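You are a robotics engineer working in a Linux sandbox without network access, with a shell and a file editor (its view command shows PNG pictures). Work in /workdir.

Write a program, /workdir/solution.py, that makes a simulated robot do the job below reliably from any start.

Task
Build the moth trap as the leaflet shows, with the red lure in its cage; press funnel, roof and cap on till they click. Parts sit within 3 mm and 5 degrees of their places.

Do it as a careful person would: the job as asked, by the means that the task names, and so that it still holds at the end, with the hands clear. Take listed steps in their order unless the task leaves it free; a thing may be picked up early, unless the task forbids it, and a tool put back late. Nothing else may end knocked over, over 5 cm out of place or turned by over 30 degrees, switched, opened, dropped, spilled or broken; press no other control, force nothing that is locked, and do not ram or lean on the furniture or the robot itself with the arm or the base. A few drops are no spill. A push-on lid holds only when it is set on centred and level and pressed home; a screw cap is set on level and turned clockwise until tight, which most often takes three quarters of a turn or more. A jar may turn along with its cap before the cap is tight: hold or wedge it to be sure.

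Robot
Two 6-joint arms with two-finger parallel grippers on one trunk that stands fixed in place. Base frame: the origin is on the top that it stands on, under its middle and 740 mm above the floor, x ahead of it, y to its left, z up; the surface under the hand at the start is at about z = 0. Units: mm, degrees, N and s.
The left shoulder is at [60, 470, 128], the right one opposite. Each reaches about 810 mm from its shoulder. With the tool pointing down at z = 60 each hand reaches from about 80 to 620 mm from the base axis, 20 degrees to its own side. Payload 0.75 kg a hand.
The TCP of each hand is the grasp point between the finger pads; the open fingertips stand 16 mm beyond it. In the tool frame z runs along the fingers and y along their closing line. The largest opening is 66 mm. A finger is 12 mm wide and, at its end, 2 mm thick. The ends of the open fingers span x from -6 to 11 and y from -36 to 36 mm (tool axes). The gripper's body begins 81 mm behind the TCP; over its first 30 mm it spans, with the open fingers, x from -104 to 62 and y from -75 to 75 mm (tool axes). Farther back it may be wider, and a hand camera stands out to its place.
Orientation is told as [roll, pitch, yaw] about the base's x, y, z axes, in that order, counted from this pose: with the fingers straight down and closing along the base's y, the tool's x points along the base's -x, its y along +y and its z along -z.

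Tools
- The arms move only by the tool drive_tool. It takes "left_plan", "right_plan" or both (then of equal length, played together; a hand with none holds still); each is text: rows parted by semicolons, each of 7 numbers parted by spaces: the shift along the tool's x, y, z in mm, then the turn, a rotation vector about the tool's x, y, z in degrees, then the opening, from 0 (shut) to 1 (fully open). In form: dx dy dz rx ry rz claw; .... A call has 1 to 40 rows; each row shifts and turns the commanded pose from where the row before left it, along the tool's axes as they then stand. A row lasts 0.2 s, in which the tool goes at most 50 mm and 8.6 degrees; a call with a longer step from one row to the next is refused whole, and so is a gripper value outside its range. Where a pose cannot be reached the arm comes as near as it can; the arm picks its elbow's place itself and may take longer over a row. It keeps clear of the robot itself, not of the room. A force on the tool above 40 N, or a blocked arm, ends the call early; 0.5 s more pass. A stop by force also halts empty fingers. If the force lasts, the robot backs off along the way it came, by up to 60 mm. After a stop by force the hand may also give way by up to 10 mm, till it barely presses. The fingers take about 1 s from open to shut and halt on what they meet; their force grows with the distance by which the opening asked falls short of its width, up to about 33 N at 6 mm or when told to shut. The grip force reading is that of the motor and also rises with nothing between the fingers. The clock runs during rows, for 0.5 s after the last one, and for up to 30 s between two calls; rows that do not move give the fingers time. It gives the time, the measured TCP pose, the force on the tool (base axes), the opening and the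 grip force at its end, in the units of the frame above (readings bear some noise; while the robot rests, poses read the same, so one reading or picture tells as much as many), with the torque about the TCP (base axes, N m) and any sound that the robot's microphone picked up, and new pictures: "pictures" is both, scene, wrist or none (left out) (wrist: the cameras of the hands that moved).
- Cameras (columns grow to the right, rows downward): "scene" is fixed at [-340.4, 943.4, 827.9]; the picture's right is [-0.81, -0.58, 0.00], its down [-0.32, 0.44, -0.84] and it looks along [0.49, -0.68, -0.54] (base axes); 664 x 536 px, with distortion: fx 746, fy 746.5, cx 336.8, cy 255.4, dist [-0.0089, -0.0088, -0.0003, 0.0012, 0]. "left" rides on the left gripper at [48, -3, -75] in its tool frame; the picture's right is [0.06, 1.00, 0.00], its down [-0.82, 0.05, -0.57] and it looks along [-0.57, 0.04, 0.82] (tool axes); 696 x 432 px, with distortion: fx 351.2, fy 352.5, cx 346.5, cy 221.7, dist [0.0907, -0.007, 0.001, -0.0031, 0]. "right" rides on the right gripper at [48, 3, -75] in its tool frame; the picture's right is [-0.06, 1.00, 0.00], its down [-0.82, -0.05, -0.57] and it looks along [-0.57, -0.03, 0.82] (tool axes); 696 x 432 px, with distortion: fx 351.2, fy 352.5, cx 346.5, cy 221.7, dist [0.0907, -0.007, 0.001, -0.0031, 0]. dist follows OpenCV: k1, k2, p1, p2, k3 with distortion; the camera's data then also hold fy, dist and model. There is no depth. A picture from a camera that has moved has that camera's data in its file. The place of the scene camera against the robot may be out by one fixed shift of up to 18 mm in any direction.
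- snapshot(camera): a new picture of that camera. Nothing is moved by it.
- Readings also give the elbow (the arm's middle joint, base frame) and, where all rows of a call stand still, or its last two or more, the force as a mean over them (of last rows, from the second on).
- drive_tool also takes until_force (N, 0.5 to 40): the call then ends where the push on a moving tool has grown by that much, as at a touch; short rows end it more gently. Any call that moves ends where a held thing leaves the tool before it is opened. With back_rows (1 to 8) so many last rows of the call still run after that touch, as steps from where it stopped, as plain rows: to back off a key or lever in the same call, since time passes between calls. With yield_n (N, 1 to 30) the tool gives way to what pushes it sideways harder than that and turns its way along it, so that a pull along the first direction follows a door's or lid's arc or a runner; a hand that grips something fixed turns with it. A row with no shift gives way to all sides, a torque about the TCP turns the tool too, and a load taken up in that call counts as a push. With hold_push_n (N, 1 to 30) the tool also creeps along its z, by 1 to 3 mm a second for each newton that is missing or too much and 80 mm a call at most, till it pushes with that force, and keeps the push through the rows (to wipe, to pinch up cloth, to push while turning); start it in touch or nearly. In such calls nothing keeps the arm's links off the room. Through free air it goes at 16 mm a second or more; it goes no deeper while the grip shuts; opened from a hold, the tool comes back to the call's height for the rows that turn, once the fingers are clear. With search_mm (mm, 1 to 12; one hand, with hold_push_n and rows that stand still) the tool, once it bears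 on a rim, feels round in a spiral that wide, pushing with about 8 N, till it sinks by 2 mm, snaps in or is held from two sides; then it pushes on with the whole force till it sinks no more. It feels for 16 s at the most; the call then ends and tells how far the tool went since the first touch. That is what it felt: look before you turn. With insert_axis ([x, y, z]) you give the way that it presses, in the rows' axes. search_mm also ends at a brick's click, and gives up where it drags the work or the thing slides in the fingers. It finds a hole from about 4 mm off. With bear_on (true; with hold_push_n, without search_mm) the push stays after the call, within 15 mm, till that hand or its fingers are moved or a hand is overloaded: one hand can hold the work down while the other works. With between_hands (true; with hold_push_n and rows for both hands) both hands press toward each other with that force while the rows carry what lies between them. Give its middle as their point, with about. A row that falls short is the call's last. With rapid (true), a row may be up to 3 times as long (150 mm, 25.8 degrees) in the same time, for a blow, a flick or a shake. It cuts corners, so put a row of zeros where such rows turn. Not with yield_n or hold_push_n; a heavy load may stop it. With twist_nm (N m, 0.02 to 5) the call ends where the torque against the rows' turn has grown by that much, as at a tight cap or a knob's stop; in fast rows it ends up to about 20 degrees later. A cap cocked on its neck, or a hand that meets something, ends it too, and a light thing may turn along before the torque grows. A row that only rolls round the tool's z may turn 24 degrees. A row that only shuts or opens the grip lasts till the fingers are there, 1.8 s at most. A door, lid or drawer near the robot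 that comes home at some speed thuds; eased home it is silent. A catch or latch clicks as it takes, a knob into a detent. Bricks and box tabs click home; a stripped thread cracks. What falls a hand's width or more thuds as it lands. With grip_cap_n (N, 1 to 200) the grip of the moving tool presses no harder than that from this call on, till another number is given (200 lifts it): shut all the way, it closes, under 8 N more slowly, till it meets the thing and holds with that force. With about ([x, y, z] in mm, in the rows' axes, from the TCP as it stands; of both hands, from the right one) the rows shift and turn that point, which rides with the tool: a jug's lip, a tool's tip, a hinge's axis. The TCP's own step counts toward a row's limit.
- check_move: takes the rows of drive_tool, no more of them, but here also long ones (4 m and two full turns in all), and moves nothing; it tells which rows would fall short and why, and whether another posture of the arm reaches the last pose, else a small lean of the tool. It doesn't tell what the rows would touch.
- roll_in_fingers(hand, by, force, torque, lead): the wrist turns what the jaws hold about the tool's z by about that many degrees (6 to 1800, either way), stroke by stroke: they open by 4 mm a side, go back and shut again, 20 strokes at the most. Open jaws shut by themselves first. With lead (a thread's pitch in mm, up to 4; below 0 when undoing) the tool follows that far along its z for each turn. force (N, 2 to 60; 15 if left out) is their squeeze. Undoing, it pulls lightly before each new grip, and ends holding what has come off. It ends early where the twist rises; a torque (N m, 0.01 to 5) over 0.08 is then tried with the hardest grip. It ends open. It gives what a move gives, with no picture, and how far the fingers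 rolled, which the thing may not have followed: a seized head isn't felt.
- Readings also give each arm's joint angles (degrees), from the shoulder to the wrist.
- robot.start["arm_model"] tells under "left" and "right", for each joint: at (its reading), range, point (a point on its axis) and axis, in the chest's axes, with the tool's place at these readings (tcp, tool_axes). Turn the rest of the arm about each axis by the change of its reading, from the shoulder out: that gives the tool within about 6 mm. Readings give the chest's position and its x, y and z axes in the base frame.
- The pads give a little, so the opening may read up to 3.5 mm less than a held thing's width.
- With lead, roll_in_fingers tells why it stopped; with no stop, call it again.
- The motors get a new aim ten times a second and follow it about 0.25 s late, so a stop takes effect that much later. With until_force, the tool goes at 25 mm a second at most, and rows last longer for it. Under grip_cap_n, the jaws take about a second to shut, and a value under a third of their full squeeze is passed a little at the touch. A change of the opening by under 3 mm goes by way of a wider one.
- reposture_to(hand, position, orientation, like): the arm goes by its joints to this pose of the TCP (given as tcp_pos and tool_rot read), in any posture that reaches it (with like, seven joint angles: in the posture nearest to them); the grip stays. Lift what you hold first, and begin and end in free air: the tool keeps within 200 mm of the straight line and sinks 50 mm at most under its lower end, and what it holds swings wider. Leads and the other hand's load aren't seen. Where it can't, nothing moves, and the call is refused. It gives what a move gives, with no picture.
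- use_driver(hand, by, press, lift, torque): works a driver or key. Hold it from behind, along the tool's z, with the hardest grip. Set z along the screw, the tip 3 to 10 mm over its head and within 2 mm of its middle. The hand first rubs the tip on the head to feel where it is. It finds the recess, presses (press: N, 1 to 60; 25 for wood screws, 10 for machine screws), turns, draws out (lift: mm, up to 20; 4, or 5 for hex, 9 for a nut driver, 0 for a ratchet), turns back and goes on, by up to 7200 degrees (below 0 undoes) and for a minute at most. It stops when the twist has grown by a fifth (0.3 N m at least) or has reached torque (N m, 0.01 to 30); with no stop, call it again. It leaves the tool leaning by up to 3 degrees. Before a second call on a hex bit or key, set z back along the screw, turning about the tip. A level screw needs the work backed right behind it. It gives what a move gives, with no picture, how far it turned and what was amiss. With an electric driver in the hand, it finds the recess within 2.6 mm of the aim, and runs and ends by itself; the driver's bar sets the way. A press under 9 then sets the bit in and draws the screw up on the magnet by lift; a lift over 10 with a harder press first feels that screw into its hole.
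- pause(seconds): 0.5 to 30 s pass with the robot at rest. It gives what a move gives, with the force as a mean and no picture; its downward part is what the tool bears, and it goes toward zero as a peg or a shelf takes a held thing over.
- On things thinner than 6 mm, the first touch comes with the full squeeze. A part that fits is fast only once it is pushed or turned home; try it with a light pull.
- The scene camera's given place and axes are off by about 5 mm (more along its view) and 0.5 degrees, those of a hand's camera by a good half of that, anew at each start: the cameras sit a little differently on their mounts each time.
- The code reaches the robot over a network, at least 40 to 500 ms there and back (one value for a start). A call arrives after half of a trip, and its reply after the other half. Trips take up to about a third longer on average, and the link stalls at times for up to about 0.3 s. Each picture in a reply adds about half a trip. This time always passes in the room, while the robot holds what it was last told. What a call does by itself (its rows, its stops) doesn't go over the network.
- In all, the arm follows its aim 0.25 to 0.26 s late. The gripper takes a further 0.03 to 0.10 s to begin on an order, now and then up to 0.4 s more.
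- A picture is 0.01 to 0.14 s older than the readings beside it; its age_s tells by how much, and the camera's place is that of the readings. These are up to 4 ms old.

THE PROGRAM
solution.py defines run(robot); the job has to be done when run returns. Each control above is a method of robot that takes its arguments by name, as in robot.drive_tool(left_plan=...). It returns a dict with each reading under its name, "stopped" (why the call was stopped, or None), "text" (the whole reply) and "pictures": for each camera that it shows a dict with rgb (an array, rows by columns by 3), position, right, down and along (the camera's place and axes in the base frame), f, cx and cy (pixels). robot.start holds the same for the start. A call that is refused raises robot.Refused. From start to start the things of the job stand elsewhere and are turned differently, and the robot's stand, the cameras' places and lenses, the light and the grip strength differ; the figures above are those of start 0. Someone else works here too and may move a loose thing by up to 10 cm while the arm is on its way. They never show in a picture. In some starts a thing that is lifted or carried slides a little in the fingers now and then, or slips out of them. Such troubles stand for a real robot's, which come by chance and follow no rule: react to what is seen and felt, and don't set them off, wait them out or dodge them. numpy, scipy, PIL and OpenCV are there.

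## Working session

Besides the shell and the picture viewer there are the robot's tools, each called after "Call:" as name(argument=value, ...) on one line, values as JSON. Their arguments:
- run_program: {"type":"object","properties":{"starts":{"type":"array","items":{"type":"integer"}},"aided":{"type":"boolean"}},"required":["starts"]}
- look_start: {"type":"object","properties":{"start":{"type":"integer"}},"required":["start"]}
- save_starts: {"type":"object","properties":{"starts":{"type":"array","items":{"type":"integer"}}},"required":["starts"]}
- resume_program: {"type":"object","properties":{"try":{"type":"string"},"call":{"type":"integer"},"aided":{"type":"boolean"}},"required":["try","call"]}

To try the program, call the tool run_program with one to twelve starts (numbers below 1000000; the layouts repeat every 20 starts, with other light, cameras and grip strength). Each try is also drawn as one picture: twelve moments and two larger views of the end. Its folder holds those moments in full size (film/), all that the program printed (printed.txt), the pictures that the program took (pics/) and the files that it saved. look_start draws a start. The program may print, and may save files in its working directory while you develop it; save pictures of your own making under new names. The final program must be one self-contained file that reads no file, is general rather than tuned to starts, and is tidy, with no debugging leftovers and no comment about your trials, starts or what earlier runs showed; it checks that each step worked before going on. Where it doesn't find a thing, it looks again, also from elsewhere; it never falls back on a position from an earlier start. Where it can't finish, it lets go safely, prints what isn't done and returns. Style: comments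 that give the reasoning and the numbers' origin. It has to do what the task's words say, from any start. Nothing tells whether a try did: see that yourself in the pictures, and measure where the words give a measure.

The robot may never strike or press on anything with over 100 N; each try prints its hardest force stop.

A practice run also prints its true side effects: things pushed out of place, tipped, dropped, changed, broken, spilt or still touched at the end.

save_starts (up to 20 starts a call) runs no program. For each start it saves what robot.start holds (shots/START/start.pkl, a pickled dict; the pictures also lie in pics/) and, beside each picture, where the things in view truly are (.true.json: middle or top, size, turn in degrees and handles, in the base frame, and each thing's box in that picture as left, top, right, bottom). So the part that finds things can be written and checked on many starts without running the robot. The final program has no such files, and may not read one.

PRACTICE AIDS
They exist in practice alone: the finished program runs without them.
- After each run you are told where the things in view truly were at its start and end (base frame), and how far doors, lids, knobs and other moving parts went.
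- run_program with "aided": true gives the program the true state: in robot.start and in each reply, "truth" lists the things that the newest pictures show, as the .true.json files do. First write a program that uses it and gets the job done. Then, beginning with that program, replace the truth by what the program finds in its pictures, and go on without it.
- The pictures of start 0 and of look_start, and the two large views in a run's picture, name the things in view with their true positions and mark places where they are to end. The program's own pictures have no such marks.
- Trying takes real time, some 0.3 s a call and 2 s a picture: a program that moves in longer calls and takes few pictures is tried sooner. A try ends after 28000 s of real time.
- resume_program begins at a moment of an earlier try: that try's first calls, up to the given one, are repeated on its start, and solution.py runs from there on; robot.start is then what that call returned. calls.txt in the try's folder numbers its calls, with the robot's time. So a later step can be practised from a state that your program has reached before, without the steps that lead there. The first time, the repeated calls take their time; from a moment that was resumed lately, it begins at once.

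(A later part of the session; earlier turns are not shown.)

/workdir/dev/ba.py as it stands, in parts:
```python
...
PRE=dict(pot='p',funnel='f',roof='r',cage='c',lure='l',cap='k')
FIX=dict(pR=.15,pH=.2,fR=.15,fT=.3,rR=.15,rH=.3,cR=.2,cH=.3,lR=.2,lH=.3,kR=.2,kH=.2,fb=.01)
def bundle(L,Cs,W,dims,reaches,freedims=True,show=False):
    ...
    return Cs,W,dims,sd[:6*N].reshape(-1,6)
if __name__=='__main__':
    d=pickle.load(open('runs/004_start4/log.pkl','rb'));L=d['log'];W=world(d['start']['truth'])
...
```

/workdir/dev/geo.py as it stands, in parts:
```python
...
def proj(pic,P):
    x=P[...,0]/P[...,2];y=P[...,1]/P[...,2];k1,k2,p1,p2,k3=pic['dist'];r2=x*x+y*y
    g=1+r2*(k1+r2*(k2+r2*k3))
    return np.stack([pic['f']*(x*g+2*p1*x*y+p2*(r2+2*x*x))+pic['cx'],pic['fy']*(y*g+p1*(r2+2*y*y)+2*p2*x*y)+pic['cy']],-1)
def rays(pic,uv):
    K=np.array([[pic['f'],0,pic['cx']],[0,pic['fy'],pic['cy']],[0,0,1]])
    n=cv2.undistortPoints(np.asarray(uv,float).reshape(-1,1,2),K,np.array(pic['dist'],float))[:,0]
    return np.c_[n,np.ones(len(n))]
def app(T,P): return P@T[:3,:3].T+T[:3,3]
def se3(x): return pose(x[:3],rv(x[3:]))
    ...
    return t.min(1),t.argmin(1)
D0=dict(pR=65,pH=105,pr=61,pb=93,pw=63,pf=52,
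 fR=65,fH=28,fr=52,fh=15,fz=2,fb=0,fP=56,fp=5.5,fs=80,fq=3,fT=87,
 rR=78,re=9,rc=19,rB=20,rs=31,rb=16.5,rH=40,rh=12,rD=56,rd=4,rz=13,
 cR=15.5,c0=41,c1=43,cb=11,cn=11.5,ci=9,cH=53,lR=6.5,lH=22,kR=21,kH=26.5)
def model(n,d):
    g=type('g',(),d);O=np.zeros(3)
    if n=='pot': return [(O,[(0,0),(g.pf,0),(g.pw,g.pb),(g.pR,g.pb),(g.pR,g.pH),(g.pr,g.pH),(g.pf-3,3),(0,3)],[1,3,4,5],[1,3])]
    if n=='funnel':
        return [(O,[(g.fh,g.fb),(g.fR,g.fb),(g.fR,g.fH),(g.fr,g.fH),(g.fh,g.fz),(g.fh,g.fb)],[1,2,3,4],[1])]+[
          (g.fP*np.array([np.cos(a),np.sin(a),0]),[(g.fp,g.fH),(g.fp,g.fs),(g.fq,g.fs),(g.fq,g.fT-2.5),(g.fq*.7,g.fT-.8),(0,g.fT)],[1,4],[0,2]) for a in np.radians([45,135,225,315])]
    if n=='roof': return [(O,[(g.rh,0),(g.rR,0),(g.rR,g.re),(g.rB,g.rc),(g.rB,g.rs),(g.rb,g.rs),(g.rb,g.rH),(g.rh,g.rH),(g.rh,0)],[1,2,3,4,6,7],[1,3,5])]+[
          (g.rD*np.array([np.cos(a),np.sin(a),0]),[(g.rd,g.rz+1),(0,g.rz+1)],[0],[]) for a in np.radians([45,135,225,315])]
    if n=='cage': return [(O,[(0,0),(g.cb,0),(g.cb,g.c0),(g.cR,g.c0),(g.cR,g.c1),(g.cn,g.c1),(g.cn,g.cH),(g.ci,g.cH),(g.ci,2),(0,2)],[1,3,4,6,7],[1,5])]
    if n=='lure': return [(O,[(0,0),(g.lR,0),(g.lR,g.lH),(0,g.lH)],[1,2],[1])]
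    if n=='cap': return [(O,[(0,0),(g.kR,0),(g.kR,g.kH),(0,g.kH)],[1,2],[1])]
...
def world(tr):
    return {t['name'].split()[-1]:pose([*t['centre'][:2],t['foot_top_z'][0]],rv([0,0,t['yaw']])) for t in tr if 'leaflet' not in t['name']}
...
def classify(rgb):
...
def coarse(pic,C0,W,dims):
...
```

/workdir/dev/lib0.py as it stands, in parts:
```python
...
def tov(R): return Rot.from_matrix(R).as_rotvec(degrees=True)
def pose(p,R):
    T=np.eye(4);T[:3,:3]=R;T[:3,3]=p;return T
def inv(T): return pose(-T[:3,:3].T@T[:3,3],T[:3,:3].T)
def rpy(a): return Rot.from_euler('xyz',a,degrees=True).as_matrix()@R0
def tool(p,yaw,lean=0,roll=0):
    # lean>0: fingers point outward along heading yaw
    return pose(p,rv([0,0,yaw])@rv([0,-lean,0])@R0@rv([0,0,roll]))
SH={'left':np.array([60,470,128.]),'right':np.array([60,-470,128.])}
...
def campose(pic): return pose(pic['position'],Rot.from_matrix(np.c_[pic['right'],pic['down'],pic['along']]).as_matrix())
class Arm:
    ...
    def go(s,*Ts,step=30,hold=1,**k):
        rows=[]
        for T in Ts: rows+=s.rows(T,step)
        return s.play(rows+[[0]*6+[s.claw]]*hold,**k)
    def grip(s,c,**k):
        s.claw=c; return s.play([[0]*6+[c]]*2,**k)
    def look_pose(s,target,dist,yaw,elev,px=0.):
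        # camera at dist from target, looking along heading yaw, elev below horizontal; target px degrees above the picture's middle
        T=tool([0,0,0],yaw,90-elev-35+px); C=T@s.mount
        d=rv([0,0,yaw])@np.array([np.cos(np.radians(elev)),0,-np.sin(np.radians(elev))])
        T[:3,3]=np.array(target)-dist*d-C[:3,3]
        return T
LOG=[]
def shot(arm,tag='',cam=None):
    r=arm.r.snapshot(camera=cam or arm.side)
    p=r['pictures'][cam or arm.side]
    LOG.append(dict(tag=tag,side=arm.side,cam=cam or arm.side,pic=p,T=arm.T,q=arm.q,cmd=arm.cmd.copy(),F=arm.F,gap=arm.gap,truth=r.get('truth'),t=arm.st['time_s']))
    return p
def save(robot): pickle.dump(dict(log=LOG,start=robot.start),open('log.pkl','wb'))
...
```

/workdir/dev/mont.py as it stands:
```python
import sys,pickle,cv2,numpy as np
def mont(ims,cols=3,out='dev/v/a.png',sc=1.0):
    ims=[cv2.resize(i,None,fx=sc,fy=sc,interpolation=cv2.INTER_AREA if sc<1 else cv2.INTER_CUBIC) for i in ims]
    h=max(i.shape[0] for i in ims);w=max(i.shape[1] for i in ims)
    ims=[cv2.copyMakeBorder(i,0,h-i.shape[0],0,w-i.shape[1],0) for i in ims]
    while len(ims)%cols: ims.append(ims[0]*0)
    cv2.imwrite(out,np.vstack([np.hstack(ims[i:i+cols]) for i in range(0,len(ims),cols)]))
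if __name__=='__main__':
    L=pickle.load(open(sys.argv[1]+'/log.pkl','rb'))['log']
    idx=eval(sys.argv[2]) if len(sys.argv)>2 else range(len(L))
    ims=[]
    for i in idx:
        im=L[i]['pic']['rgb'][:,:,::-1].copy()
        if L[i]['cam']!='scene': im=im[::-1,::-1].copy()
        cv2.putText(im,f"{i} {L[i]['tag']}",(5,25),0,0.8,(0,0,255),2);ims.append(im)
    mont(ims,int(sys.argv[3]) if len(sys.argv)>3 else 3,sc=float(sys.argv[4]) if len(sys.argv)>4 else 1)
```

```bash
cd /workdir; python3 -c "
import pickle,numpy as np
d=pickle.load(open('runs/005_start4/log.pkl','rb'));p=None
for i,l in enumerate(d['log']):
    c=[t for t in l['truth'] if 'pot' in t['name']]
    c=c[0]['centre'] if c else None
    if c!=p: print(i,l['t'],c,l['side'],l['T'][:3,3],d['log'][i-1]['T'][:3,3],d['log'][i-1]['t']);p=c
"
```

```text
0 7.1 [159.0, 134.0, 53.0] left [139.5 209.8 248.2] [ 169.8 -117.   238.2] 155.5
24 61.3 [184.0, 68.0, 53.0] left [197.8 212.9 164.3] [269.3 229.8 315.6] 59.1
25 63.8 [191.0, 49.0, 53.0] left [189.7 142.8 202.4] [197.8 212.9 164.3] 61.3
```

```bash
cd /workdir; python3 - <<'E'
import re
s=open('dev/geo.py').read()
s=s.replace("def model(n,d):\n","_MC={}\ndef model(n,d):\n    k=(n,tuple(d.values()))\n    if k not in _MC: _MC[k]=model_(n,d)\n    return _MC[k]\ndef model_(n,d):\n")
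s=s.replace("""D0=dict(pR=65,pH=105,pr=61,pb=93,pw=63,pf=52,
 fR=65,fH=28,fr=52,fh=15,fz=2,fb=0,fP=56,fp=5.5,fs=80,fq=3,fT=87,
 rR=78,re=9,rc=19,rB=20,rs=31,rb=16.5,rH=40,rh=12,rD=56,rd=4,rz=13,
 cR=15.5,c0=41,c1=43,cb=11,cn=11.5,ci=9,cH=53,lR=6.5,lH=22,kR=21,kH=26.5)""",
"""D0=dict(pR=65,pH=105,pr=61,pb=93,pw=63.5,pf=52,
 fR=65,fH=34.5,fr=51,fh=16,fz=0.5,fb=6,fP=57,fp=6,fs=78,fq=3,fT=87,
 rR=78,re=12,rc=18,rB=19,rs=32,rb=16,rH=40,rh=12.3,rD=57,rd=4.9,rz=14.4,
 cR=15.5,c0=40,c1=42,cb=11,cn=11.3,ci=9.2,cH=53,lR=6.3,lH=21.5,kR=20.7,kH=26)""")
s=s.replace("[(g.fh,g.fb),(g.fR,g.fb),(g.fR,g.fH),(g.fr,g.fH),(g.fh,g.fz),(g.fh,g.fb)]","[(50,g.fb),(g.fR,g.fb),(g.fR,g.fH),(g.fr,g.fH),(g.fh,g.fz),(g.fh,0)]")
open('dev/geo.py','w').write(s)
s=open('dev/ba.py').read()
s=s.replace(",fb=.01)",")")
open('dev/ba.py','w').write(s)
E
cat > dev/t2.py <<'E'
from ba import *
import sys
run=sys.argv[1]
d=pickle.load(open(run+'/log.pkl','rb'));L=d['log']
groups={}
for i,l in enumerate(L):
    if i==24 and run.endswith('t4'): continue
    groups.setdefault(i>24 and run.endswith('t4'),[]).append(l)
out=[];prev={}
for k,G in groups.items():
    W=world(d['start']['truth']);W.update(world(G[0]['truth']));Cs=[]
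    for l in G:
        C0=campose(l['pic']);dl=prev.get(l['side'],np.eye(4))
        C=coarse(l['pic'],C0@dl,W,D0)
        if l['side'] not in prev: C=coarse(l['pic'],C,W,D0);prev[l['side']]=inv(C0)@C
        Cs.append(C)
    Cs,W,dims,sd=bundle(G,Cs,W,D0,[6,5,4,3,3,2,2],False)
    for l,C,s in zip(G,Cs,sd): out.append(dict({a:b for a,b in l.items() if a!='pic'},C=C,C0=campose(l['pic']),sd=s,W=W))
pickle.dump(out,open(run+'/cams.pkl','wb'))
E
export OMP_NUM_THREADS=1 OPENBLAS_NUM_THREADS=1; time (python3 dev/t2.py runs/005_start4 & python3 dev/t2.py runs/005_start24; wait)
cat > dev/t3.py <<'E'
from ba import *
for run in('runs/005_start4','runs/005_start24'):
    O=pickle.load(open(run+'/cams.pkl','rb'));ref=None
    for o in O[:12]:
        E=inv(o['T'])@o['C']@inv(o['C0'])@o['T']
        if ref is None: ref=E;print(E[:3,3],tov(E[:3,:3]),o['sd'])
        E=inv(ref)@E;print(o['tag'],E[:3,3],tov(E[:3,:3]),o['q'])
E
python3 dev/t3.py
```

```text
6 0.885; 5 0.37; 4 0.291; 3 0.273; 3 0.267; 2 0.264; 2 0.261; 6 0.996; 5 0.516; 4 0.404; 3 0.361; 3 0.345; 2 0.325; 2 0.313; 6 0.926; 5 0.446; 4 0.338; 3 0.3; 3 0.29; 2 0.272; 2 0.265; [ 8.59  1.15 -5.5 ] [ 1.98  0.54 -2.43] [0.36 0.22 0.16 0.03 0.05 0.05]
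b0-1 [0. 0. 0.] [0. 0. 0.] [ 73.3 -16.3   0.  103.4  -0.3  93.   -0.2]
b01 [ 0.01 -0.31  0.08] [-0.02 -0.03 -0.  ] [ 73.6 -17.1   0.  104.2  -0.3  93.1  -0.1]
b1-1 [ 0.09 -0.12  0.14] [-0.   -0.01  0.02] [ 73.7 -17.1   0.  104.1  -0.4  93.1   0.2]
b11 [-0.15 -0.01  0.12] [-0.02 -0.02  0.03] [ 73.3 -17.1   0.  104.   -0.4  93.1  -0.4]
b2-1 [-0.11 -0.11  0.06] [ 0.01 -0.06  0.01] [ 73.3 -16.9   0.  103.4  -0.4  93.3  -0.3]
b21 [ 0.12 -0.19  0.  ] [-0.01 -0.02  0.02] [ 73.3 -16.9   0.  103.9  -0.4  93.1  -0.3]
b3-1 [-0.01 -0.06 -0.07] [ 0.   -0.01  0.01] [ 73.3 -16.9   0.  103.9  -0.4  93.1  -0.2]
b31 [ 0.05 -0.31  0.17] [ 0.02 -0.01  0.03] [ 73.5 -16.8   0.  103.7  -0.5  93.4  -0.2]
b4-1 [ 0.05 -0.1   0.27] [-0.01 -0.    0.  ] [ 73.5 -17.1   0.  104.   -0.4  92.9  -0.2]
b41 [-0.1  -0.03  0.16] [-0.04  0.    0.03] [ 73.5 -16.1   0.  102.9  -0.4  93.5  -0.2]
b5-1 [-0.04 -0.22  0.19] [-0.04  0.01  0.01] [ 73.6 -16.2   0.  103.2  -0.4  93.1   0.1]
b51 [-0.   -0.09  0.07] [-0.02 -0.02  0.02] [ 73.6 -16.4   0.  103.3  -0.4  93.1  -0.4]
[ 5.5   3.6  -3.19] [ 2.08  0.36 -2.16] [0.37 0.22 0.16 0.03 0.06 0.05]
b0-1 [0. 0. 0.] [0. 0. 0.] [ 73.  -16.4   0.  103.4  -0.5  93.   -0.7]
b01 [-0.08 -0.16  0.57] [-0.   -0.02 -0.02] [ 73.  -17.1   0.  104.   -0.5  93.2  -0.7]
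b1-1 [-0.02 -0.04 -0.04] [ 0.02  0.   -0.02] [ 73.2 -17.1   0.  103.9  -0.4  93.2  -0.4]
b11 [-0.07 -0.09 -0.1 ] [-0.01  0.03  0.01] [ 73.  -17.1   0.  103.8  -0.4  93.3  -0.8]
b2-1 [0.18 0.19 0.08] [0.01 0.01 0.02] [ 73.  -17.    0.  103.1  -0.4  93.4  -0.8]
b21 [-0.19  0.1  -0.09] [ 0.04 -0.    0.01] [ 73.  -17.    0.  104.2  -0.4  92.9  -0.8]
b3-1 [ 0.2  -0.17  0.41] [ 0.01 -0.02  0.03] [ 73.2 -16.8   0.  103.9  -0.6  93.3  -0.5]
b31 [ 0.09 -0.14  0.38] [ 0.05 -0.04  0.01] [ 72.9 -16.7   0.  103.8  -0.4  93.3  -0.8]
b4-1 [-0.03 -0.05  0.23] [-0.01 -0.01 -0.01] [ 73.  -17.1   0.  104.   -0.4  93.   -0.8]
b41 [-0.29 -0.03  0.65] [ 0.04 -0.01 -0.01] [ 73.1 -16.2   0.  103.1  -0.4  93.4  -0.8]
b5-1 [-0.38  0.09  0.33] [ 0.03 -0.    0.  ] [ 73.1 -16.4   0.  103.4  -0.4  93.2  -0.5]
b51 [-0.13  0.1   0.67] [ 0.03 -0.06  0.  ] [ 73.2 -16.4   0.  103.4  -0.6  93.2  -0.7]
real	3m55.050s
user	7m35.123s
sys	0m2.959s
```

```bash
cd /workdir; cat > dev/t4.py <<'E'
from ba import *
def chain(side,q):
    sg=-1 if side=='left' else 1
    P=[];Ax=[];R=np.eye(3);p=SH[side].copy()
    for a,ax,off in((sg*q[0],2,[0,0,0]),(q[1],1,[60,0,300]),(q[3],1,[0,0,200]),(sg*q[4],2,[0,0,100]),(q[5],1,[0,0,100]),(sg*q[6],2,[0,0,100])):
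        P.append(p);Ax.append(R[:,ax]);R=R@rv(np.eye(3)[ax]*a);p=p+R@off
    return np.array(P),np.array(Ax),pose(p,R)
def feats(o):
    P,Ax,T=chain(o['side'],o['q'])
    M=[(1,(P[1]+P[2])/2,.8),(2,(P[2]+P[4])/2,.85),(5,T[:3,3]-110*T[:3,2]-10*T[:3,0],.9)]
    tau=np.array([sum(Ax[j]@np.cross(c-P[j],[0,0,-9.81*m])/1000 for k,c,m in M if k>=j) for j in range(6)])
    c=o['C0'][:3,3];R=o['C0'][:3,:3].T
    tw=lambda a,p:np.r_[R@np.cross(a,c-p)*np.pi/180,R@a]
    J=np.array([tw(a,p) for a,p in zip(Ax,P)]).T
    q=np.radians(o['q'][[0,1,3,4,5,6]])
    F=dict(off=J[:,:5],mount=np.eye(6),grav=(J*tau)[:,1:5],sign=(J*np.tanh(tau/.05))[:,3:5],
      base=np.array([tw(e,P[0]) for e in np.eye(3)[:2]]+[np.r_[R@e,0,0,0] for e in np.eye(3)]).T,
      link=np.array([np.r_[R@(P[2]-P[1])/306,0,0,0],np.r_[R@Ax[3],0,0,0]]).T,gain=J*q,ecc=np.c_[J*np.sin(q),J*np.cos(q)])
    return F,tau
if __name__=='__main__':
  for run in('runs/005_start4','runs/005_start24'):
    for side in SH:
        O=[o for o in pickle.load(open(run+'/cams.pkl','rb'))[10:] if o['side']==side and o['sd'][3:].max()<.13]
        y=[];Fs=[]
        for o in O:
            E=inv(o['C0'])@o['C'];y.append(np.r_[E[:3,3],tov(E[:3,:3])]);Fs.append(feats(o)[0])
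        y=np.concatenate(y);w=np.tile([1,1,1,5,5,5],len(O))
        print(run,side,len(O))
        for ks in(['off','mount'],['off','mount','grav'],['off','mount','grav','sign'],['off','mount','grav','sign','base','link'],['off','mount','grav','sign','gain'],['off','mount','grav','sign','ecc']):
            A=np.vstack([np.hstack([F[k] for k in ks]) for F in Fs]);ww=w*1.
            for it in range(5):
                x=np.linalg.solve((A*ww[:,None]**2).T@A+np.eye(A.shape[1])*.01,A.T@(ww**2*y));r=(y-A@x)
                ww=w/np.repeat(np.sqrt(1+(np.linalg.norm((r*w).reshape(-1,6),axis=1)/3)**2),6)
            print('  ',ks[2:],np.median(abs(r.reshape(-1,6)),0)*1.48,x if len(ks)==4 else '')
E
python3 dev/t4.py
```

```text
runs/005_start4 left 24
   [] [0.87 1.29 1.42 0.15 0.12 0.13] 
   ['grav'] [0.59 1.32 1.17 0.19 0.16 0.08] 
   ['grav', 'sign'] [0.61 1.31 1.16 0.2  0.16 0.08] [ 1.12  0.15 -0.35 -1.82  0.87  0.24 -1.32 -5.38 -0.07  0.79 -1.09 -0.09  0.1  -0.41 -0.81 -0.01  0.05]
   ['grav', 'sign', 'base', 'link'] [0.34 0.46 0.26 0.08 0.05 0.06] 
   ['grav', 'sign', 'gain'] [0.92 0.99 1.2  0.19 0.15 0.09] 
   ['grav', 'sign', 'ecc'] [0.67 1.03 0.98 0.15 0.18 0.1 ] 
runs/005_start4 right 18
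   [] [0.78 0.57 0.89 0.06 0.08 0.07] 
   ['grav'] [0.74 0.43 0.38 0.08 0.09 0.05] 
   ['grav', 'sign'] [0.74 0.43 0.35 0.08 0.1  0.04] [-0.12 -0.8   1.6   0.65 -0.78  2.94  3.28  0.76 -0.05 -1.73  2.33  0.04 -0.23  0.48  0.55 -0.02 -0.02]
   ['grav', 'sign', 'base', 'link'] [0.65 0.42 0.4  0.07 0.09 0.05] 
   ['grav', 'sign', 'gain'] [0.68 0.43 0.42 0.08 0.13 0.07] 
   ['grav', 'sign', 'ecc'] [0.72 0.46 0.29 0.08 0.12 0.05] 
runs/005_start24 left 26
   [] [1.05 0.9  1.04 0.18 0.07 0.11] 
   ['grav'] [0.93 0.92 0.95 0.15 0.09 0.09] 
   ['grav', 'sign'] [0.91 0.9  0.91 0.16 0.07 0.09] [ 0.79 -0.26  1.42 -1.62  0.77  4.33  0.93 -1.37 -0.23  0.59 -1.3  -0.05 -0.29 -0.42 -0.47 -0.01  0.07]
   ['grav', 'sign', 'base', 'link'] [0.62 0.65 0.4  0.09 0.04 0.06] 
   ['grav', 'sign', 'gain'] [1.06 0.82 0.87 0.15 0.07 0.08] 
   ['grav', 'sign', 'ecc'] [1.11 0.87 0.63 0.17 0.09 0.08] 
runs/005_start24 right 18
   [] [0.43 0.75 0.47 0.07 0.07 0.08] 
   ['grav'] [0.48 0.75 0.46 0.08 0.09 0.08] 
   ['grav', 'sign'] [0.49 0.76 0.45 0.08 0.09 0.08] [-0.22 -0.14  0.22  0.62 -0.92  1.05  1.51 -2.64 -0.03 -1.7   2.25 -0.    0.05  0.03 -0.14 -0.02 -0.02]
   ['grav', 'sign', 'base', 'link'] [0.47 0.46 0.58 0.06 0.05 0.04] 
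   ['grav', 'sign', 'gain'] [0.43 0.66 0.43 0.06 0.08 0.06] 
   ['grav', 'sign', 'ecc'] [0.52 0.64 0.43 0.05 0.08 0.05] 
```

```bash
cd /workdir; cat > dev/t5.py <<'E'
from t4 import *
for side in SH:
  for run in('runs/005_start4','runs/005_start24'):
        O=[o for o in pickle.load(open(run+'/cams.pkl','rb'))[10:] if o['side']==side and o['sd'][3:].max()<.13]
        y=[];Fs=[]
        for o in O:
            E=inv(o['C0'])@o['C'];y.append(np.r_[E[:3,3],tov(E[:3,:3])]);Fs.append(feats(o)[0])
        y=np.concatenate(y);w=np.tile([2,2,2,14,14,14],len(O))
        print(run,side,len(O))
        pri=dict(off=2,mount=3,grav=.3,base=[1,1,5,5,5],link=5)
        for ks in(['off','mount','base'],['off','mount','link'],['off','mount','grav','base','link']):
            A=np.vstack([np.hstack([F[k] for k in ks]) for F in Fs]);ww=w*1.
            pr=np.concatenate([np.ones(Fs[0][k].shape[1])*pri[k] for k in ks])
            for it in range(5):
                H=(A*ww[:,None]**2).T@A+np.diag(1/pr**2);x=np.linalg.solve(H,A.T@(ww**2*y));r=(y-A@x)
                ww=w/np.repeat(np.sqrt(1+(np.linalg.norm((r*w).reshape(-1,6),axis=1)/4)**2),6)
            print('  ',ks[2:],np.median(abs(r.reshape(-1,6)),0)*1.48);j=0;sd=np.sqrt(np.diag(np.linalg.inv(H)))
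            if len(ks)>3:
              for k in ks: n=Fs[0][k].shape[1];print('       ',k,x[j:j+n],sd[j:j+n]);j+=n
E
python3 dev/t5.py
```

```text
runs/005_start4 left 24
   ['base'] [0.42 0.67 0.48 0.1  0.05 0.06]
   ['link'] [0.8  0.91 1.31 0.16 0.09 0.1 ]
   ['grav', 'base', 'link'] [0.4  0.47 0.21 0.09 0.06 0.06]
        off [ 0.49 -0.55  0.03 -1.66  1.23] [0.06 0.11 0.54 0.04 0.1 ]
        mount [-2.09 -2.39 -5.5  -0.22  1.35 -1.47] [0.27 0.56 0.72 0.04 0.05 0.06]
        grav [-0.    0.01 -0.11 -0.22] [0.01 0.13 0.17 0.19]
        base [-0.15  0.42  3.44  0.85 -1.91] [0.05 0.04 0.4  0.41 1.02]
        link [1.25 1.53] [0.75 0.47]
runs/005_start24 left 26
   ['base'] [0.62 0.6  0.41 0.08 0.04 0.06]
   ['link'] [0.9  0.9  1.04 0.18 0.06 0.13]
   ['grav', 'base', 'link'] [0.62 0.59 0.4  0.08 0.04 0.05]
        off [ 0.45 -0.38  0.38 -1.61  1.06] [0.06 0.11 0.49 0.04 0.11]
        mount [ 1.14  0.41 -0.21 -0.29  0.98 -1.45] [0.3  0.56 0.76 0.04 0.05 0.06]
        grav [-0.01 -0.09  0.02 -0.06] [0.01 0.11 0.18 0.19]
        base [-0.13  0.26  3.04  2.16 -0.68] [0.05 0.04 0.41 0.43 1.07]
        link [0.83 0.06] [0.73 0.48]
runs/005_start4 right 18
   ['base'] [0.61 0.39 0.3  0.05 0.09 0.05]
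   ['link'] [0.59 0.48 0.25 0.06 0.07 0.05]
   ['grav', 'base', 'link'] [0.69 0.44 0.29 0.05 0.1  0.05]
        off [-0.22 -0.21  0.23  0.74 -0.86] [0.08 0.16 0.62 0.07 0.13]
        mount [ 2.95  3.8   1.17 -0.   -1.67  2.25] [0.3  0.72 0.99 0.04 0.06 0.07]
        grav [-0.01  0.04  0.05 -0.31] [0.02 0.14 0.22 0.21]
        base [-0.05 -0.06 -1.28 -2.17 -0.1 ] [0.09 0.09 0.74 0.64 1.21]
        link [ 0.78 -0.27] [0.81 0.65]
runs/005_start24 right 18
   ['base'] [0.34 0.44 0.54 0.08 0.06 0.05]
   ['link'] [0.39 0.68 0.4  0.06 0.07 0.08]
   ['grav', 'base', 'link'] [0.42 0.42 0.58 0.08 0.06 0.05]
        off [-0.35 -0.34  1.07  0.75 -0.98] [0.07 0.15 0.57 0.07 0.13]
        mount [ 0.53  0.89 -2.17 -0.06 -1.59  2.19] [0.3  0.6  0.8  0.04 0.05 0.06]
        grav [-0.01 -0.14 -0.17  0.04] [0.01 0.13 0.21 0.2 ]
        base [-0.25 -0.06 -0.46 -0.05  0.71] [0.09 0.09 0.69 0.61 1.22]
        link [0.26 0.68] [0.68 0.62]
```

```bash
cd /workdir; cat > solution.py <<'E'
import sys; sys.path.insert(0,'/workdir/dev')
from lib0 import *
def run(robot):
    st=dict(robot.start); A={s:Arm(robot,s,st) for s in SH}
    L,R=A['left'],A['right']
    R.go(tool([400,-420,200],0,-30)); L.go(tool([150,200,250],-90,-15))
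    for c in(1,.75,.5,.25,0):
        R.grip(c);R.go(hold=4);shot(R,f'gap{c}')
    R.grip(.5)
    # right camera looks at the left gripper
    for roll in(0,90,180):
        T=tool([250,80,250],-90,0,roll-90)
        L.go(T,hold=2)
        R.go(R.look_pose([250,80,330],330,90,0,12),hold=2)
        shot(R,f'roll{roll}'); LOG[-1]['other']=L.T
    L.grip(0);L.go(tool([250,80,250],-90,0,0),hold=4);shot(R,'shut'); LOG[-1]['other']=L.T
    R.go(R.look_pose([250,80,280],180,90,0,12),hold=2);shot(R,'shut'); LOG[-1]['other']=L.T
    L.grip(.5);L.go(tool([250,80,250],-90,0,90),hold=4);shot(R,'side'); LOG[-1]['other']=L.T
    L.go(tool([300,300,300],-40))
    R.go(R.look_pose([0,0,200],400,140,0,12),hold=2);shot(R,'mast')
    save(robot)
E
```

```text
(no output)
```

Call:
run_program(starts=[24])

```text
start 24: the program ran to its end; ended at 60 s after 38 calls; force stops 0; side effects: none; picture: runs/006_start24/film.png
truly, at the start (base frame, mm): trap pot middle [159.0, 134.0, 53.0], turned 8.0 degrees; lure cage middle [221.0, -49.0, 27.0], turned -54.0 degrees; moth lure middle [376.0, 37.0, 11.0], turned -32.0 degrees; trap funnel middle [237.0, 340.0, 44.0], turned 120.0 degrees; trap roof middle [310.0, -203.0, 20.0], turned 144.0 degrees; trap cap middle [309.0, 172.0, 13.0], turned -166.0 degrees; trap leaflet middle [551.0, 349.0, 133.0], turned -88.0 degrees
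truly, at the end (base frame, mm): trap pot middle [159.0, 134.0, 53.0], turned 8.0 degrees; lure cage middle [221.0, -49.0, 27.0], turned -54.0 degrees; moth lure middle [376.0, 37.0, 11.0], turned -32.0 degrees; trap funnel middle [237.0, 340.0, 44.0], turned 120.0 degrees; trap roof middle [310.0, -203.0, 20.0], turned 144.0 degrees; trap cap middle [309.0, 172.0, 13.0], turned -166.0 degrees; trap leaflet middle [551.0, 349.0, 133.0], turned -88.0 degrees
```

```bash
cd /workdir; python3 dev/mont.py runs/006_start24 "[0,2,4,5,6,8,9,10,11]" 3 0.9
```

```text
(no output)
```

View /workdir/dev/v/a.png

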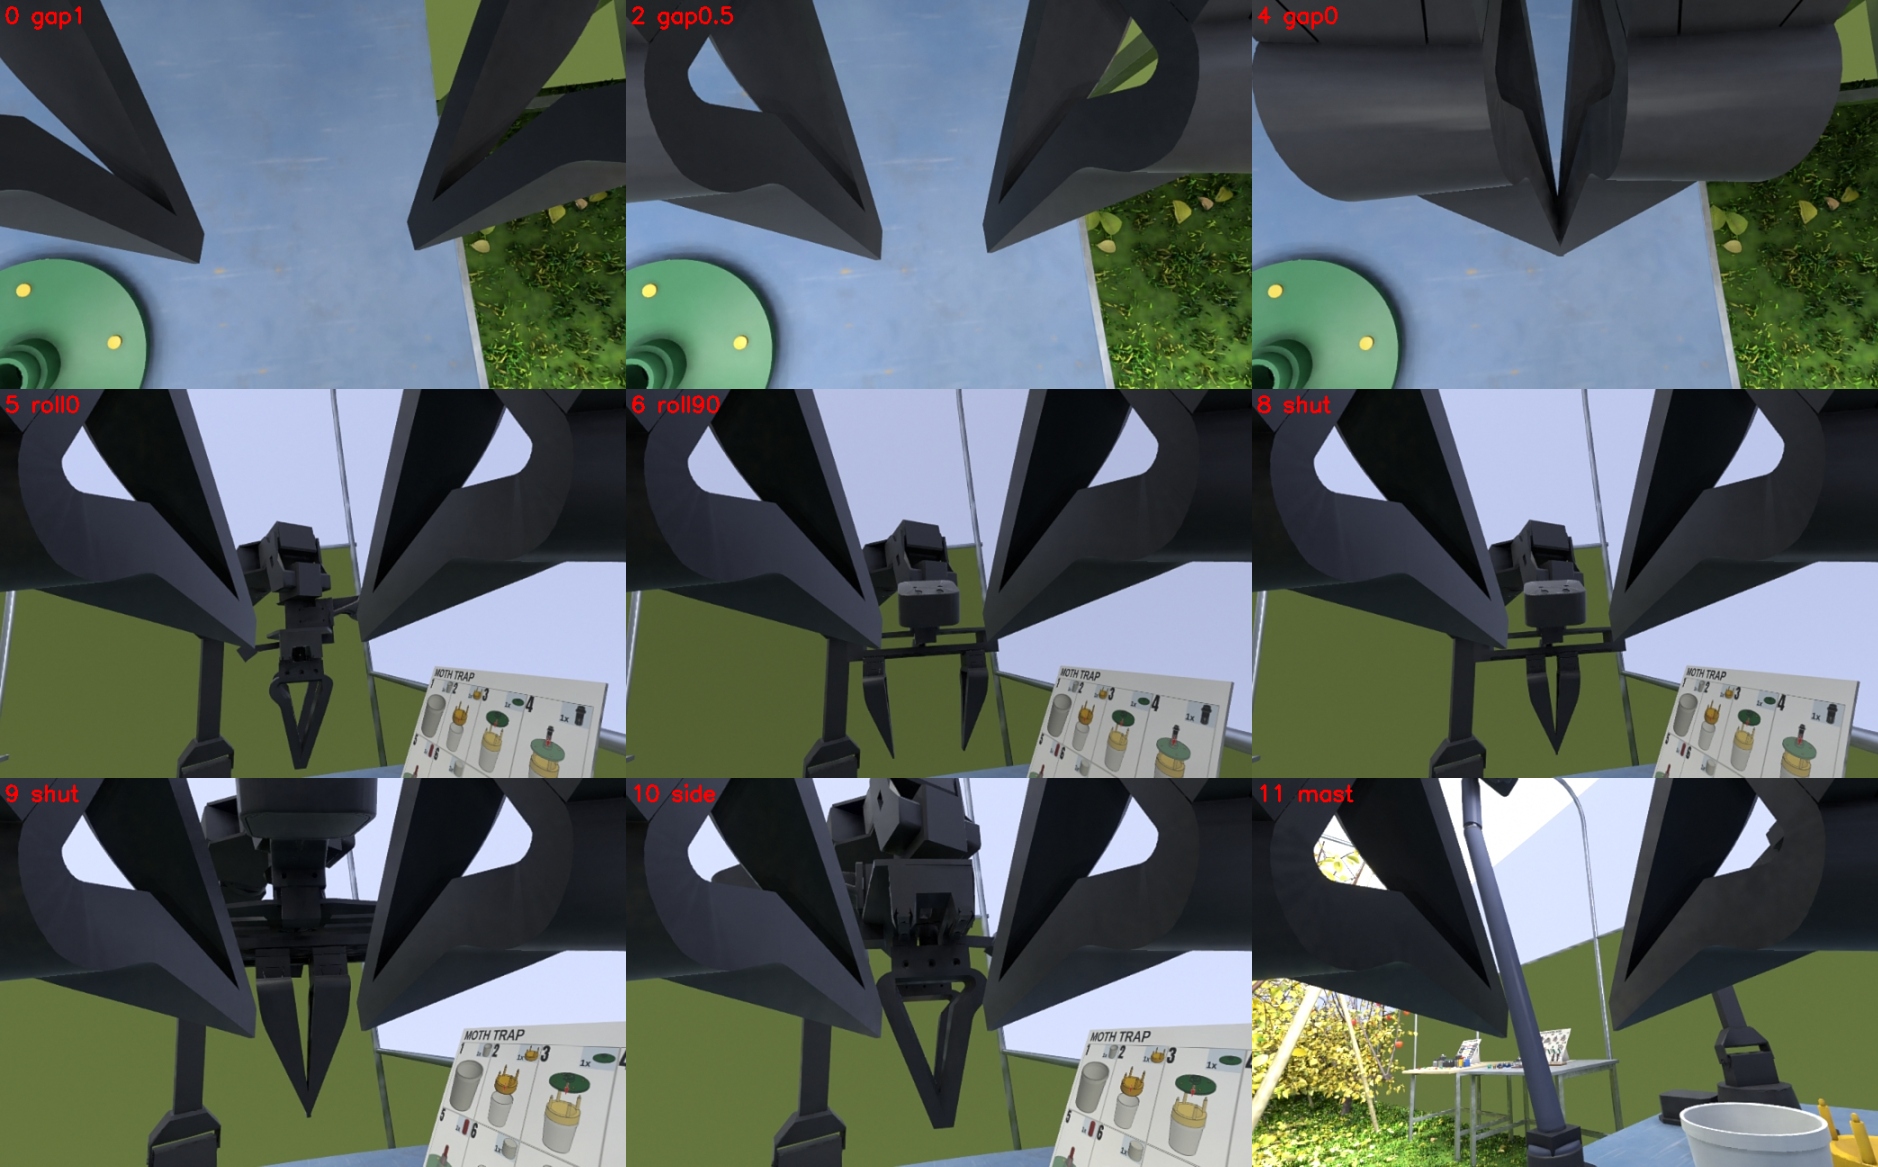

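```bash
cd /workdir; cat > dev/fing.py <<'E'
from geo import *
from mont import mont
np.set_printoptions(precision=2,suppress=True,linewidth=150)
V=[]
for s in range(20):
    d=pickle.load(open(f'shots/{s}/start.pkl','rb'))
    for side in SH:
        T=pose(d[side+'_tcp_pos'],rpy(d[side+'_tool_rot']));V.append(dict(pic=d['pictures'][side],gap=d[side+'_finger_gap'],M=inv(T)@campose(d['pictures'][side]),k=len(V)))
for l in pickle.load(open('runs/006_start24/log.pkl','rb'))['log'][:6]:
    V.append(dict(pic=l['pic'],gap=l['gap'],M=inv(l['T'])@campose(l['pic']),k=40))
print([v['gap'] for v in V[40:]])
def tri(obs,v):
    A=[];b=[]
    for i,sg,u in obs:
        w=V[40+i];uv=np.array([695,431])-np.array(u)/.9;d=w['M'][:3,:3]@rays(w['pic'],uv)[0];o=w['M'][:3,3].copy()
        o[1]=sg*o[1]-w['gap']/2;d[1]*=sg;d/=np.linalg.norm(d);Q=np.eye(3)-np.outer(d,d);A.append(Q);b.append(Q@o)
    return np.linalg.lstsq(np.vstack(A),np.concatenate(b),rcond=None)[0]
print('near',tri([(0,1,(199,263)),(0,-1,(415,250)),(2,1,(254,260)),(2,-1,(361,252))],0))
print('far',tri([(0,1,(204,233)),(0,-1,(408,221)),(2,1,(255,230)),(2,-1,(357,224))],0))
# lines: far inner edge, near outer edge, tip edge
X0=np.array([-6,0,16, -14,1,-12, 6,2,16, 17,11,-12, 6,0,16.])
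def lines(X):
    a,b,c,d,e=X.reshape(5,3);u=np.linspace(.08,1,14)[:,None];t=np.linspace(.2,.8,5)[:,None]
    return np.vstack([a+(b-a)*u,c+(d-c)*u,a+(e-a)*t]),np.vstack([np.tile(b-a,(14,1)),np.tile(c-d,(14,1)),np.tile(a-e,(5,1))])
def pts(X,v,M):
    P,Tn=lines(X);o=[];t=[]
    for sg in(1,-1):
        Q=(P+[0,v['gap']/2,0])*[1,sg,1];u=proj(v['pic'],app(inv(M),Q));d=(proj(v['pic'],app(inv(M),Q+.01*Tn*[1,sg,1]))-u)*sg
        o.append(u);t.append(d/np.linalg.norm(d,axis=1)[:,None])
    t=np.vstack(t);return np.vstack(o),t[:,::-1]*[1,-1]
X=X0.copy();Ms=[V[k]['M'].copy() for k in range(41)];M0=[m.copy() for m in Ms]
for reach in(22,18,14,10,8,5,4,3,3,2,2):
    n=15+6*41;H=np.zeros((n,n));g=np.zeros(n);rs=[]
    for v in V:
        if v['gap']<10: continue
        M=Ms[v['k']];uv,nr=pts(X,v,M);s=np.arange(-reach-1,reach+1.01,.5);q=(uv[:,None]+s[None,:,None]*nr[:,None]).astype(np.float32)
        im=v.setdefault('g',cv2.GaussianBlur(v['pic']['rgb'].astype(np.float32).mean(2),(0,0),.7))
        pr=cv2.remap(im,q[...,0],q[...,1],cv2.INTER_CUBIC);G=-(pr[:,2:]-pr[:,:-2]);ss=s[1:-1]
        if v is V[0] and reach==22: print('sign',G.sum(1).round()[::6]);SG=np.sign(G.sum())
        G=G*SG;k=np.clip(G.argmax(1),1,len(ss)-2);r=np.arange(len(k));a,b,c=G[r,k-1],G[r,k],G[r,k+1]
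        off=ss[k]+np.clip(.25*(a-c)/np.minimum(a-2*b+c,-1e-6),-.5,.5);ok=b>6;m=uv+off[:,None]*nr
        f=lambda X,M:((pts(X,v,M)[0]-m)*nr).sum(1)[ok]
        r=f(X,M);J=np.array([(f(X+.01*e,M)-r)/.01 for e in np.eye(15)]+[(f(X,M@se3(.01*e))-r)/.01 for e in np.eye(6)]).T
        col=np.r_[0:15,15+6*v['k']+np.arange(6)];w=1/(1+(r/(reach*.25))**2)/.4**2/2;H[np.ix_(col,col)]+=J.T@(J*w[:,None]);g[col]+=J.T@(w*r);rs.append(r)
    w=1/np.tile([3,3,.05],5)**2;w[[1,13]]=1/.6**2;j=np.arange(15);H[j,j]+=w;g[j]+=w*(X-X0)
    for k in range(41):
        E=inv(M0[k])@Ms[k];j=15+6*k+np.arange(6);w=1/np.array([2,2,2,.3,.3,.3])**2;H[j,j]+=w;g[j]+=w*np.r_[E[:3,3],tov(E[:3,:3])]
    dx=-np.linalg.solve(H,g);X+=dx[:15];Ms=[M@se3(dx[15+6*k:21+6*k]) for k,M in enumerate(Ms)]
print(np.median(abs(np.concatenate(rs))),'\n',X.reshape(5,3),np.sqrt(np.diag(np.linalg.inv(H)))[:21])
P=np.array([M[:3,3] for M in Ms]);P0=np.array([M[:3,3] for M in M0]);Rr=np.array([tov((inv(a)@b)[:3,:3]) for a,b in zip(M0,Ms)])
for i in(0,1): print('true',P[i:40:2].mean(0),P[i:40:2].std(0),'given',P0[i:40:2].mean(0),P0[i:40:2].std(0),'diff',(P-P0)[i:40:2].std(0),Rr[i:40:2].mean(0),Rr[i:40:2].std(0))
print('start4 L,R / 24 R',[(inv(M0[k])@Ms[k])[:3,3] for k in(8,9,40)])
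E
python3 dev/fing.py
```

```text
[65.7, 50.0, 32.7, 16.1, 0.1, 33.0]
near [ 8.92  0.35 18.09]
far [-1.43  0.63 18.53]
sign [114. 158. 255. 134. 140. 106.  84.  48. 183. 160. 135.]
0.07761096954345502 
 [[ -1.72  -0.2   16.02]
 [-11.86   2.61 -12.  ]
 [  7.88   2.63  16.  ]
 [ 13.78  13.71 -12.  ]
 [  6.05  -0.17  16.01]] [0.32 0.05 0.05 0.34 0.07 0.05 0.33 0.36 0.05 0.32 0.33 0.05 3.   0.05 0.05 0.36 0.34 0.23 0.15 0.18 0.04]
true [ 47.2   -3.24 -76.25] [2.15 1.38 2.91] given [ 47.69  -2.67 -75.16] [0.59 0.67 0.21] diff [2.23 1.44 2.97] [-0.03  0.16 -0.1 ] [0.12 0.21 0.42]
true [ 48.01   3.68 -76.01] [3.12 0.97 2.77] given [ 47.56   3.13 -75.09] [0.9  0.87 0.13] diff [3.15 1.24 2.76] [-0.02 -0.17  0.14] [0.1  0.13 0.23]
start4 L,R / 24 R [array([-1.86, -1.86, -4.28]), array([-0.47,  2.49,  2.55]), array([-0.81,  1.67,  0.18])]
```

```bash
cd /workdir; cat >> dev/fing.py <<'E'
for v in V[0:12:2]+V[1:7:2]:
    uv,nr=pts(X,v,Ms[v['k']]);s=np.arange(-4,4.1,.5);q=(uv[:,None]+s[None,:,None]*nr[:,None]).astype(np.float32)
    pr=cv2.remap(v['pic']['rgb'].astype(np.float32).mean(2),q[...,0],q[...,1],cv2.INTER_CUBIC);ok=pr[:,-1]-pr[:,0]>50
    p=pr[ok];p=(p-p[:,:1])/(p[:,-1:]-p[:,:1]);print((np.median(p,0)*100).round().astype(int))
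ims=[]
for s,c in[(0,'scene'),(7,'scene'),(19,'scene'),(3,'left'),(9,'left'),(15,'left'),(7,'right'),(2,'right'),(13,'right')]:
    p=pickle.load(open(f'shots/{s}/start.pkl','rb'))['pictures'][c];k,t=classify(p['rgb']);ims.append(PAL[k][:432]);print(s,c,np.array(t))
mont(ims,3,sc=.8)
E
python3 dev/fing.py | tail -18
```

```text
[-9223372036854775808 -9223372036854775808 -9223372036854775808 -9223372036854775808 -9223372036854775808 -9223372036854775808 -9223372036854775808
 -9223372036854775808 -9223372036854775808 -9223372036854775808 -9223372036854775808 -9223372036854775808 -9223372036854775808 -9223372036854775808
 -9223372036854775808 -9223372036854775808 -9223372036854775808]
[-9223372036854775808 -9223372036854775808 -9223372036854775808 -9223372036854775808 -9223372036854775808 -9223372036854775808 -9223372036854775808
 -9223372036854775808 -9223372036854775808 -9223372036854775808 -9223372036854775808 -9223372036854775808 -9223372036854775808 -9223372036854775808
 -9223372036854775808 -9223372036854775808 -9223372036854775808]
[-9223372036854775808 -9223372036854775808 -9223372036854775808 -9223372036854775808 -9223372036854775808 -9223372036854775808 -9223372036854775808
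 -9223372036854775808 -9223372036854775808 -9223372036854775808 -9223372036854775808 -9223372036854775808 -9223372036854775808 -9223372036854775808
 -9223372036854775808 -9223372036854775808 -9223372036854775808]
0 scene [  0.35  -0.04 152.13]
7 scene [  0.27  -0.02 128.18]
19 scene [  0.4   -0.01 135.48]
3 left [  0.52   0.02 132.71]
9 left [  0.33  -0.03 110.11]
15 left [  0.38  -0.05 116.74]
7 right [  0.31  -0.03 127.62]
2 right [  0.37  -0.02 164.94]
13 right [  0.53  -0.05 117.9 ]
numpy/_core/fromnumeric.py:3860: RuntimeWarning: Mean of empty slice.
  return _methods._mean(a, axis=axis, dtype=dtype,
numpy/_core/_methods.py:136: RuntimeWarning: invalid value encountered in divide
  ret = um.true_divide(
/workdir/dev/fing.py:56: RuntimeWarning: invalid value encountered in cast
  p=pr[ok];p=(p-p[:,:1])/(p[:,-1:]-p[:,:1]);print((np.median(p,0)*100).round().astype(int))
```

View /workdir/dev/v/a.png

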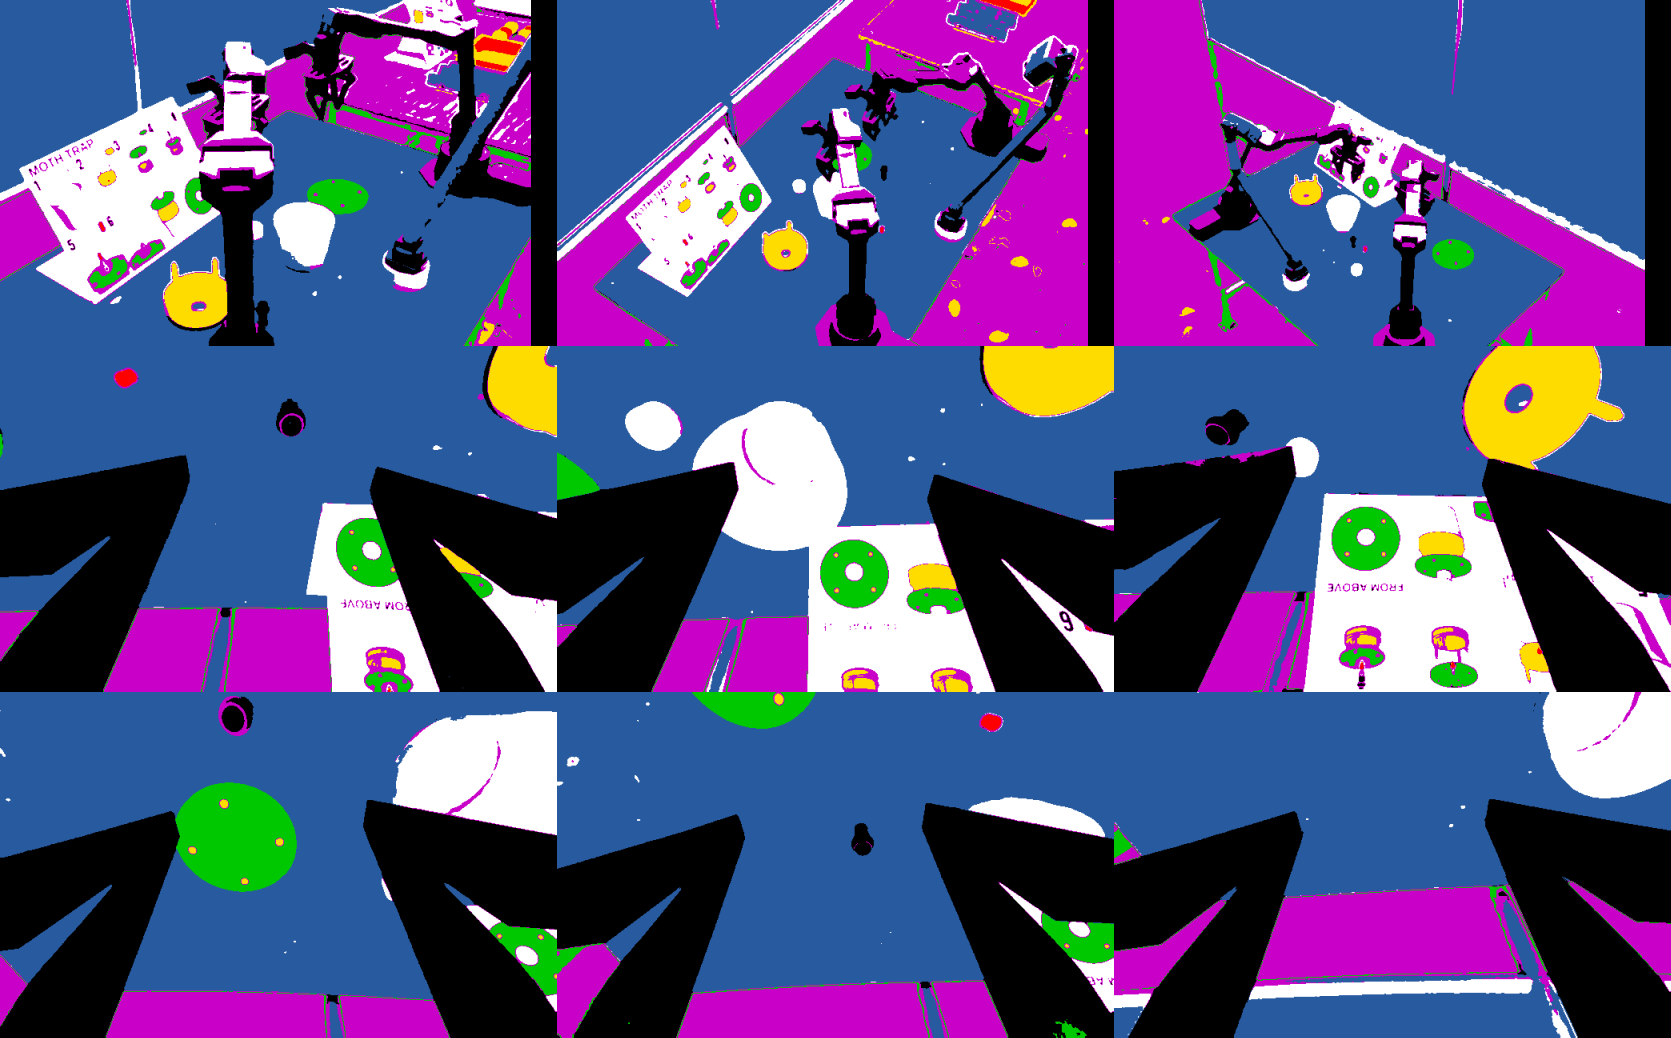

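```bash
cd /workdir; sed -i 's/cv2.INTER_CUBIC);ok=pr\[:,-1\]-pr\[:,0\]>50/cv2.INTER_CUBIC)[:,::-1];ok=pr[:,-1]-pr[:,0]>50/' dev/fing.py; python3 dev/fing.py 2>&1| tail -18 | head -9
```

```text
[  0   0   0   0  -2  -4   0  17  50  83 101 104 102 100 100 100 100]
[  0   0   0  -1  -1   1   8  26  51  75  92 100 102 101 100 100 100]
[  0   0   0   0  -1  -4  -5  11  50  91 107 105 101 100 100 100 100]
[  0   0   0   0  -1  -4  -3  14  51  87 104 106 101 100 100 100 100]
[  0   0   0  -1  -1  -1   7  25  50  75  92 100 101 101 100 100 100]
[  0   0   0   0  -1  -5  -8   5  47  90 109 106 101 100 100 100 100]
[  0   0   0   0  -2   0   7  26  51  77  93 101 102 101 100 100 100]
[  0   0   0   0  -1  -4  -4  13  48  86 105 105 101 100 100 100 100]
[  0   0   0   0  -1  -4  -3  16  53  87 104 105 101 100 100 100 100]
```

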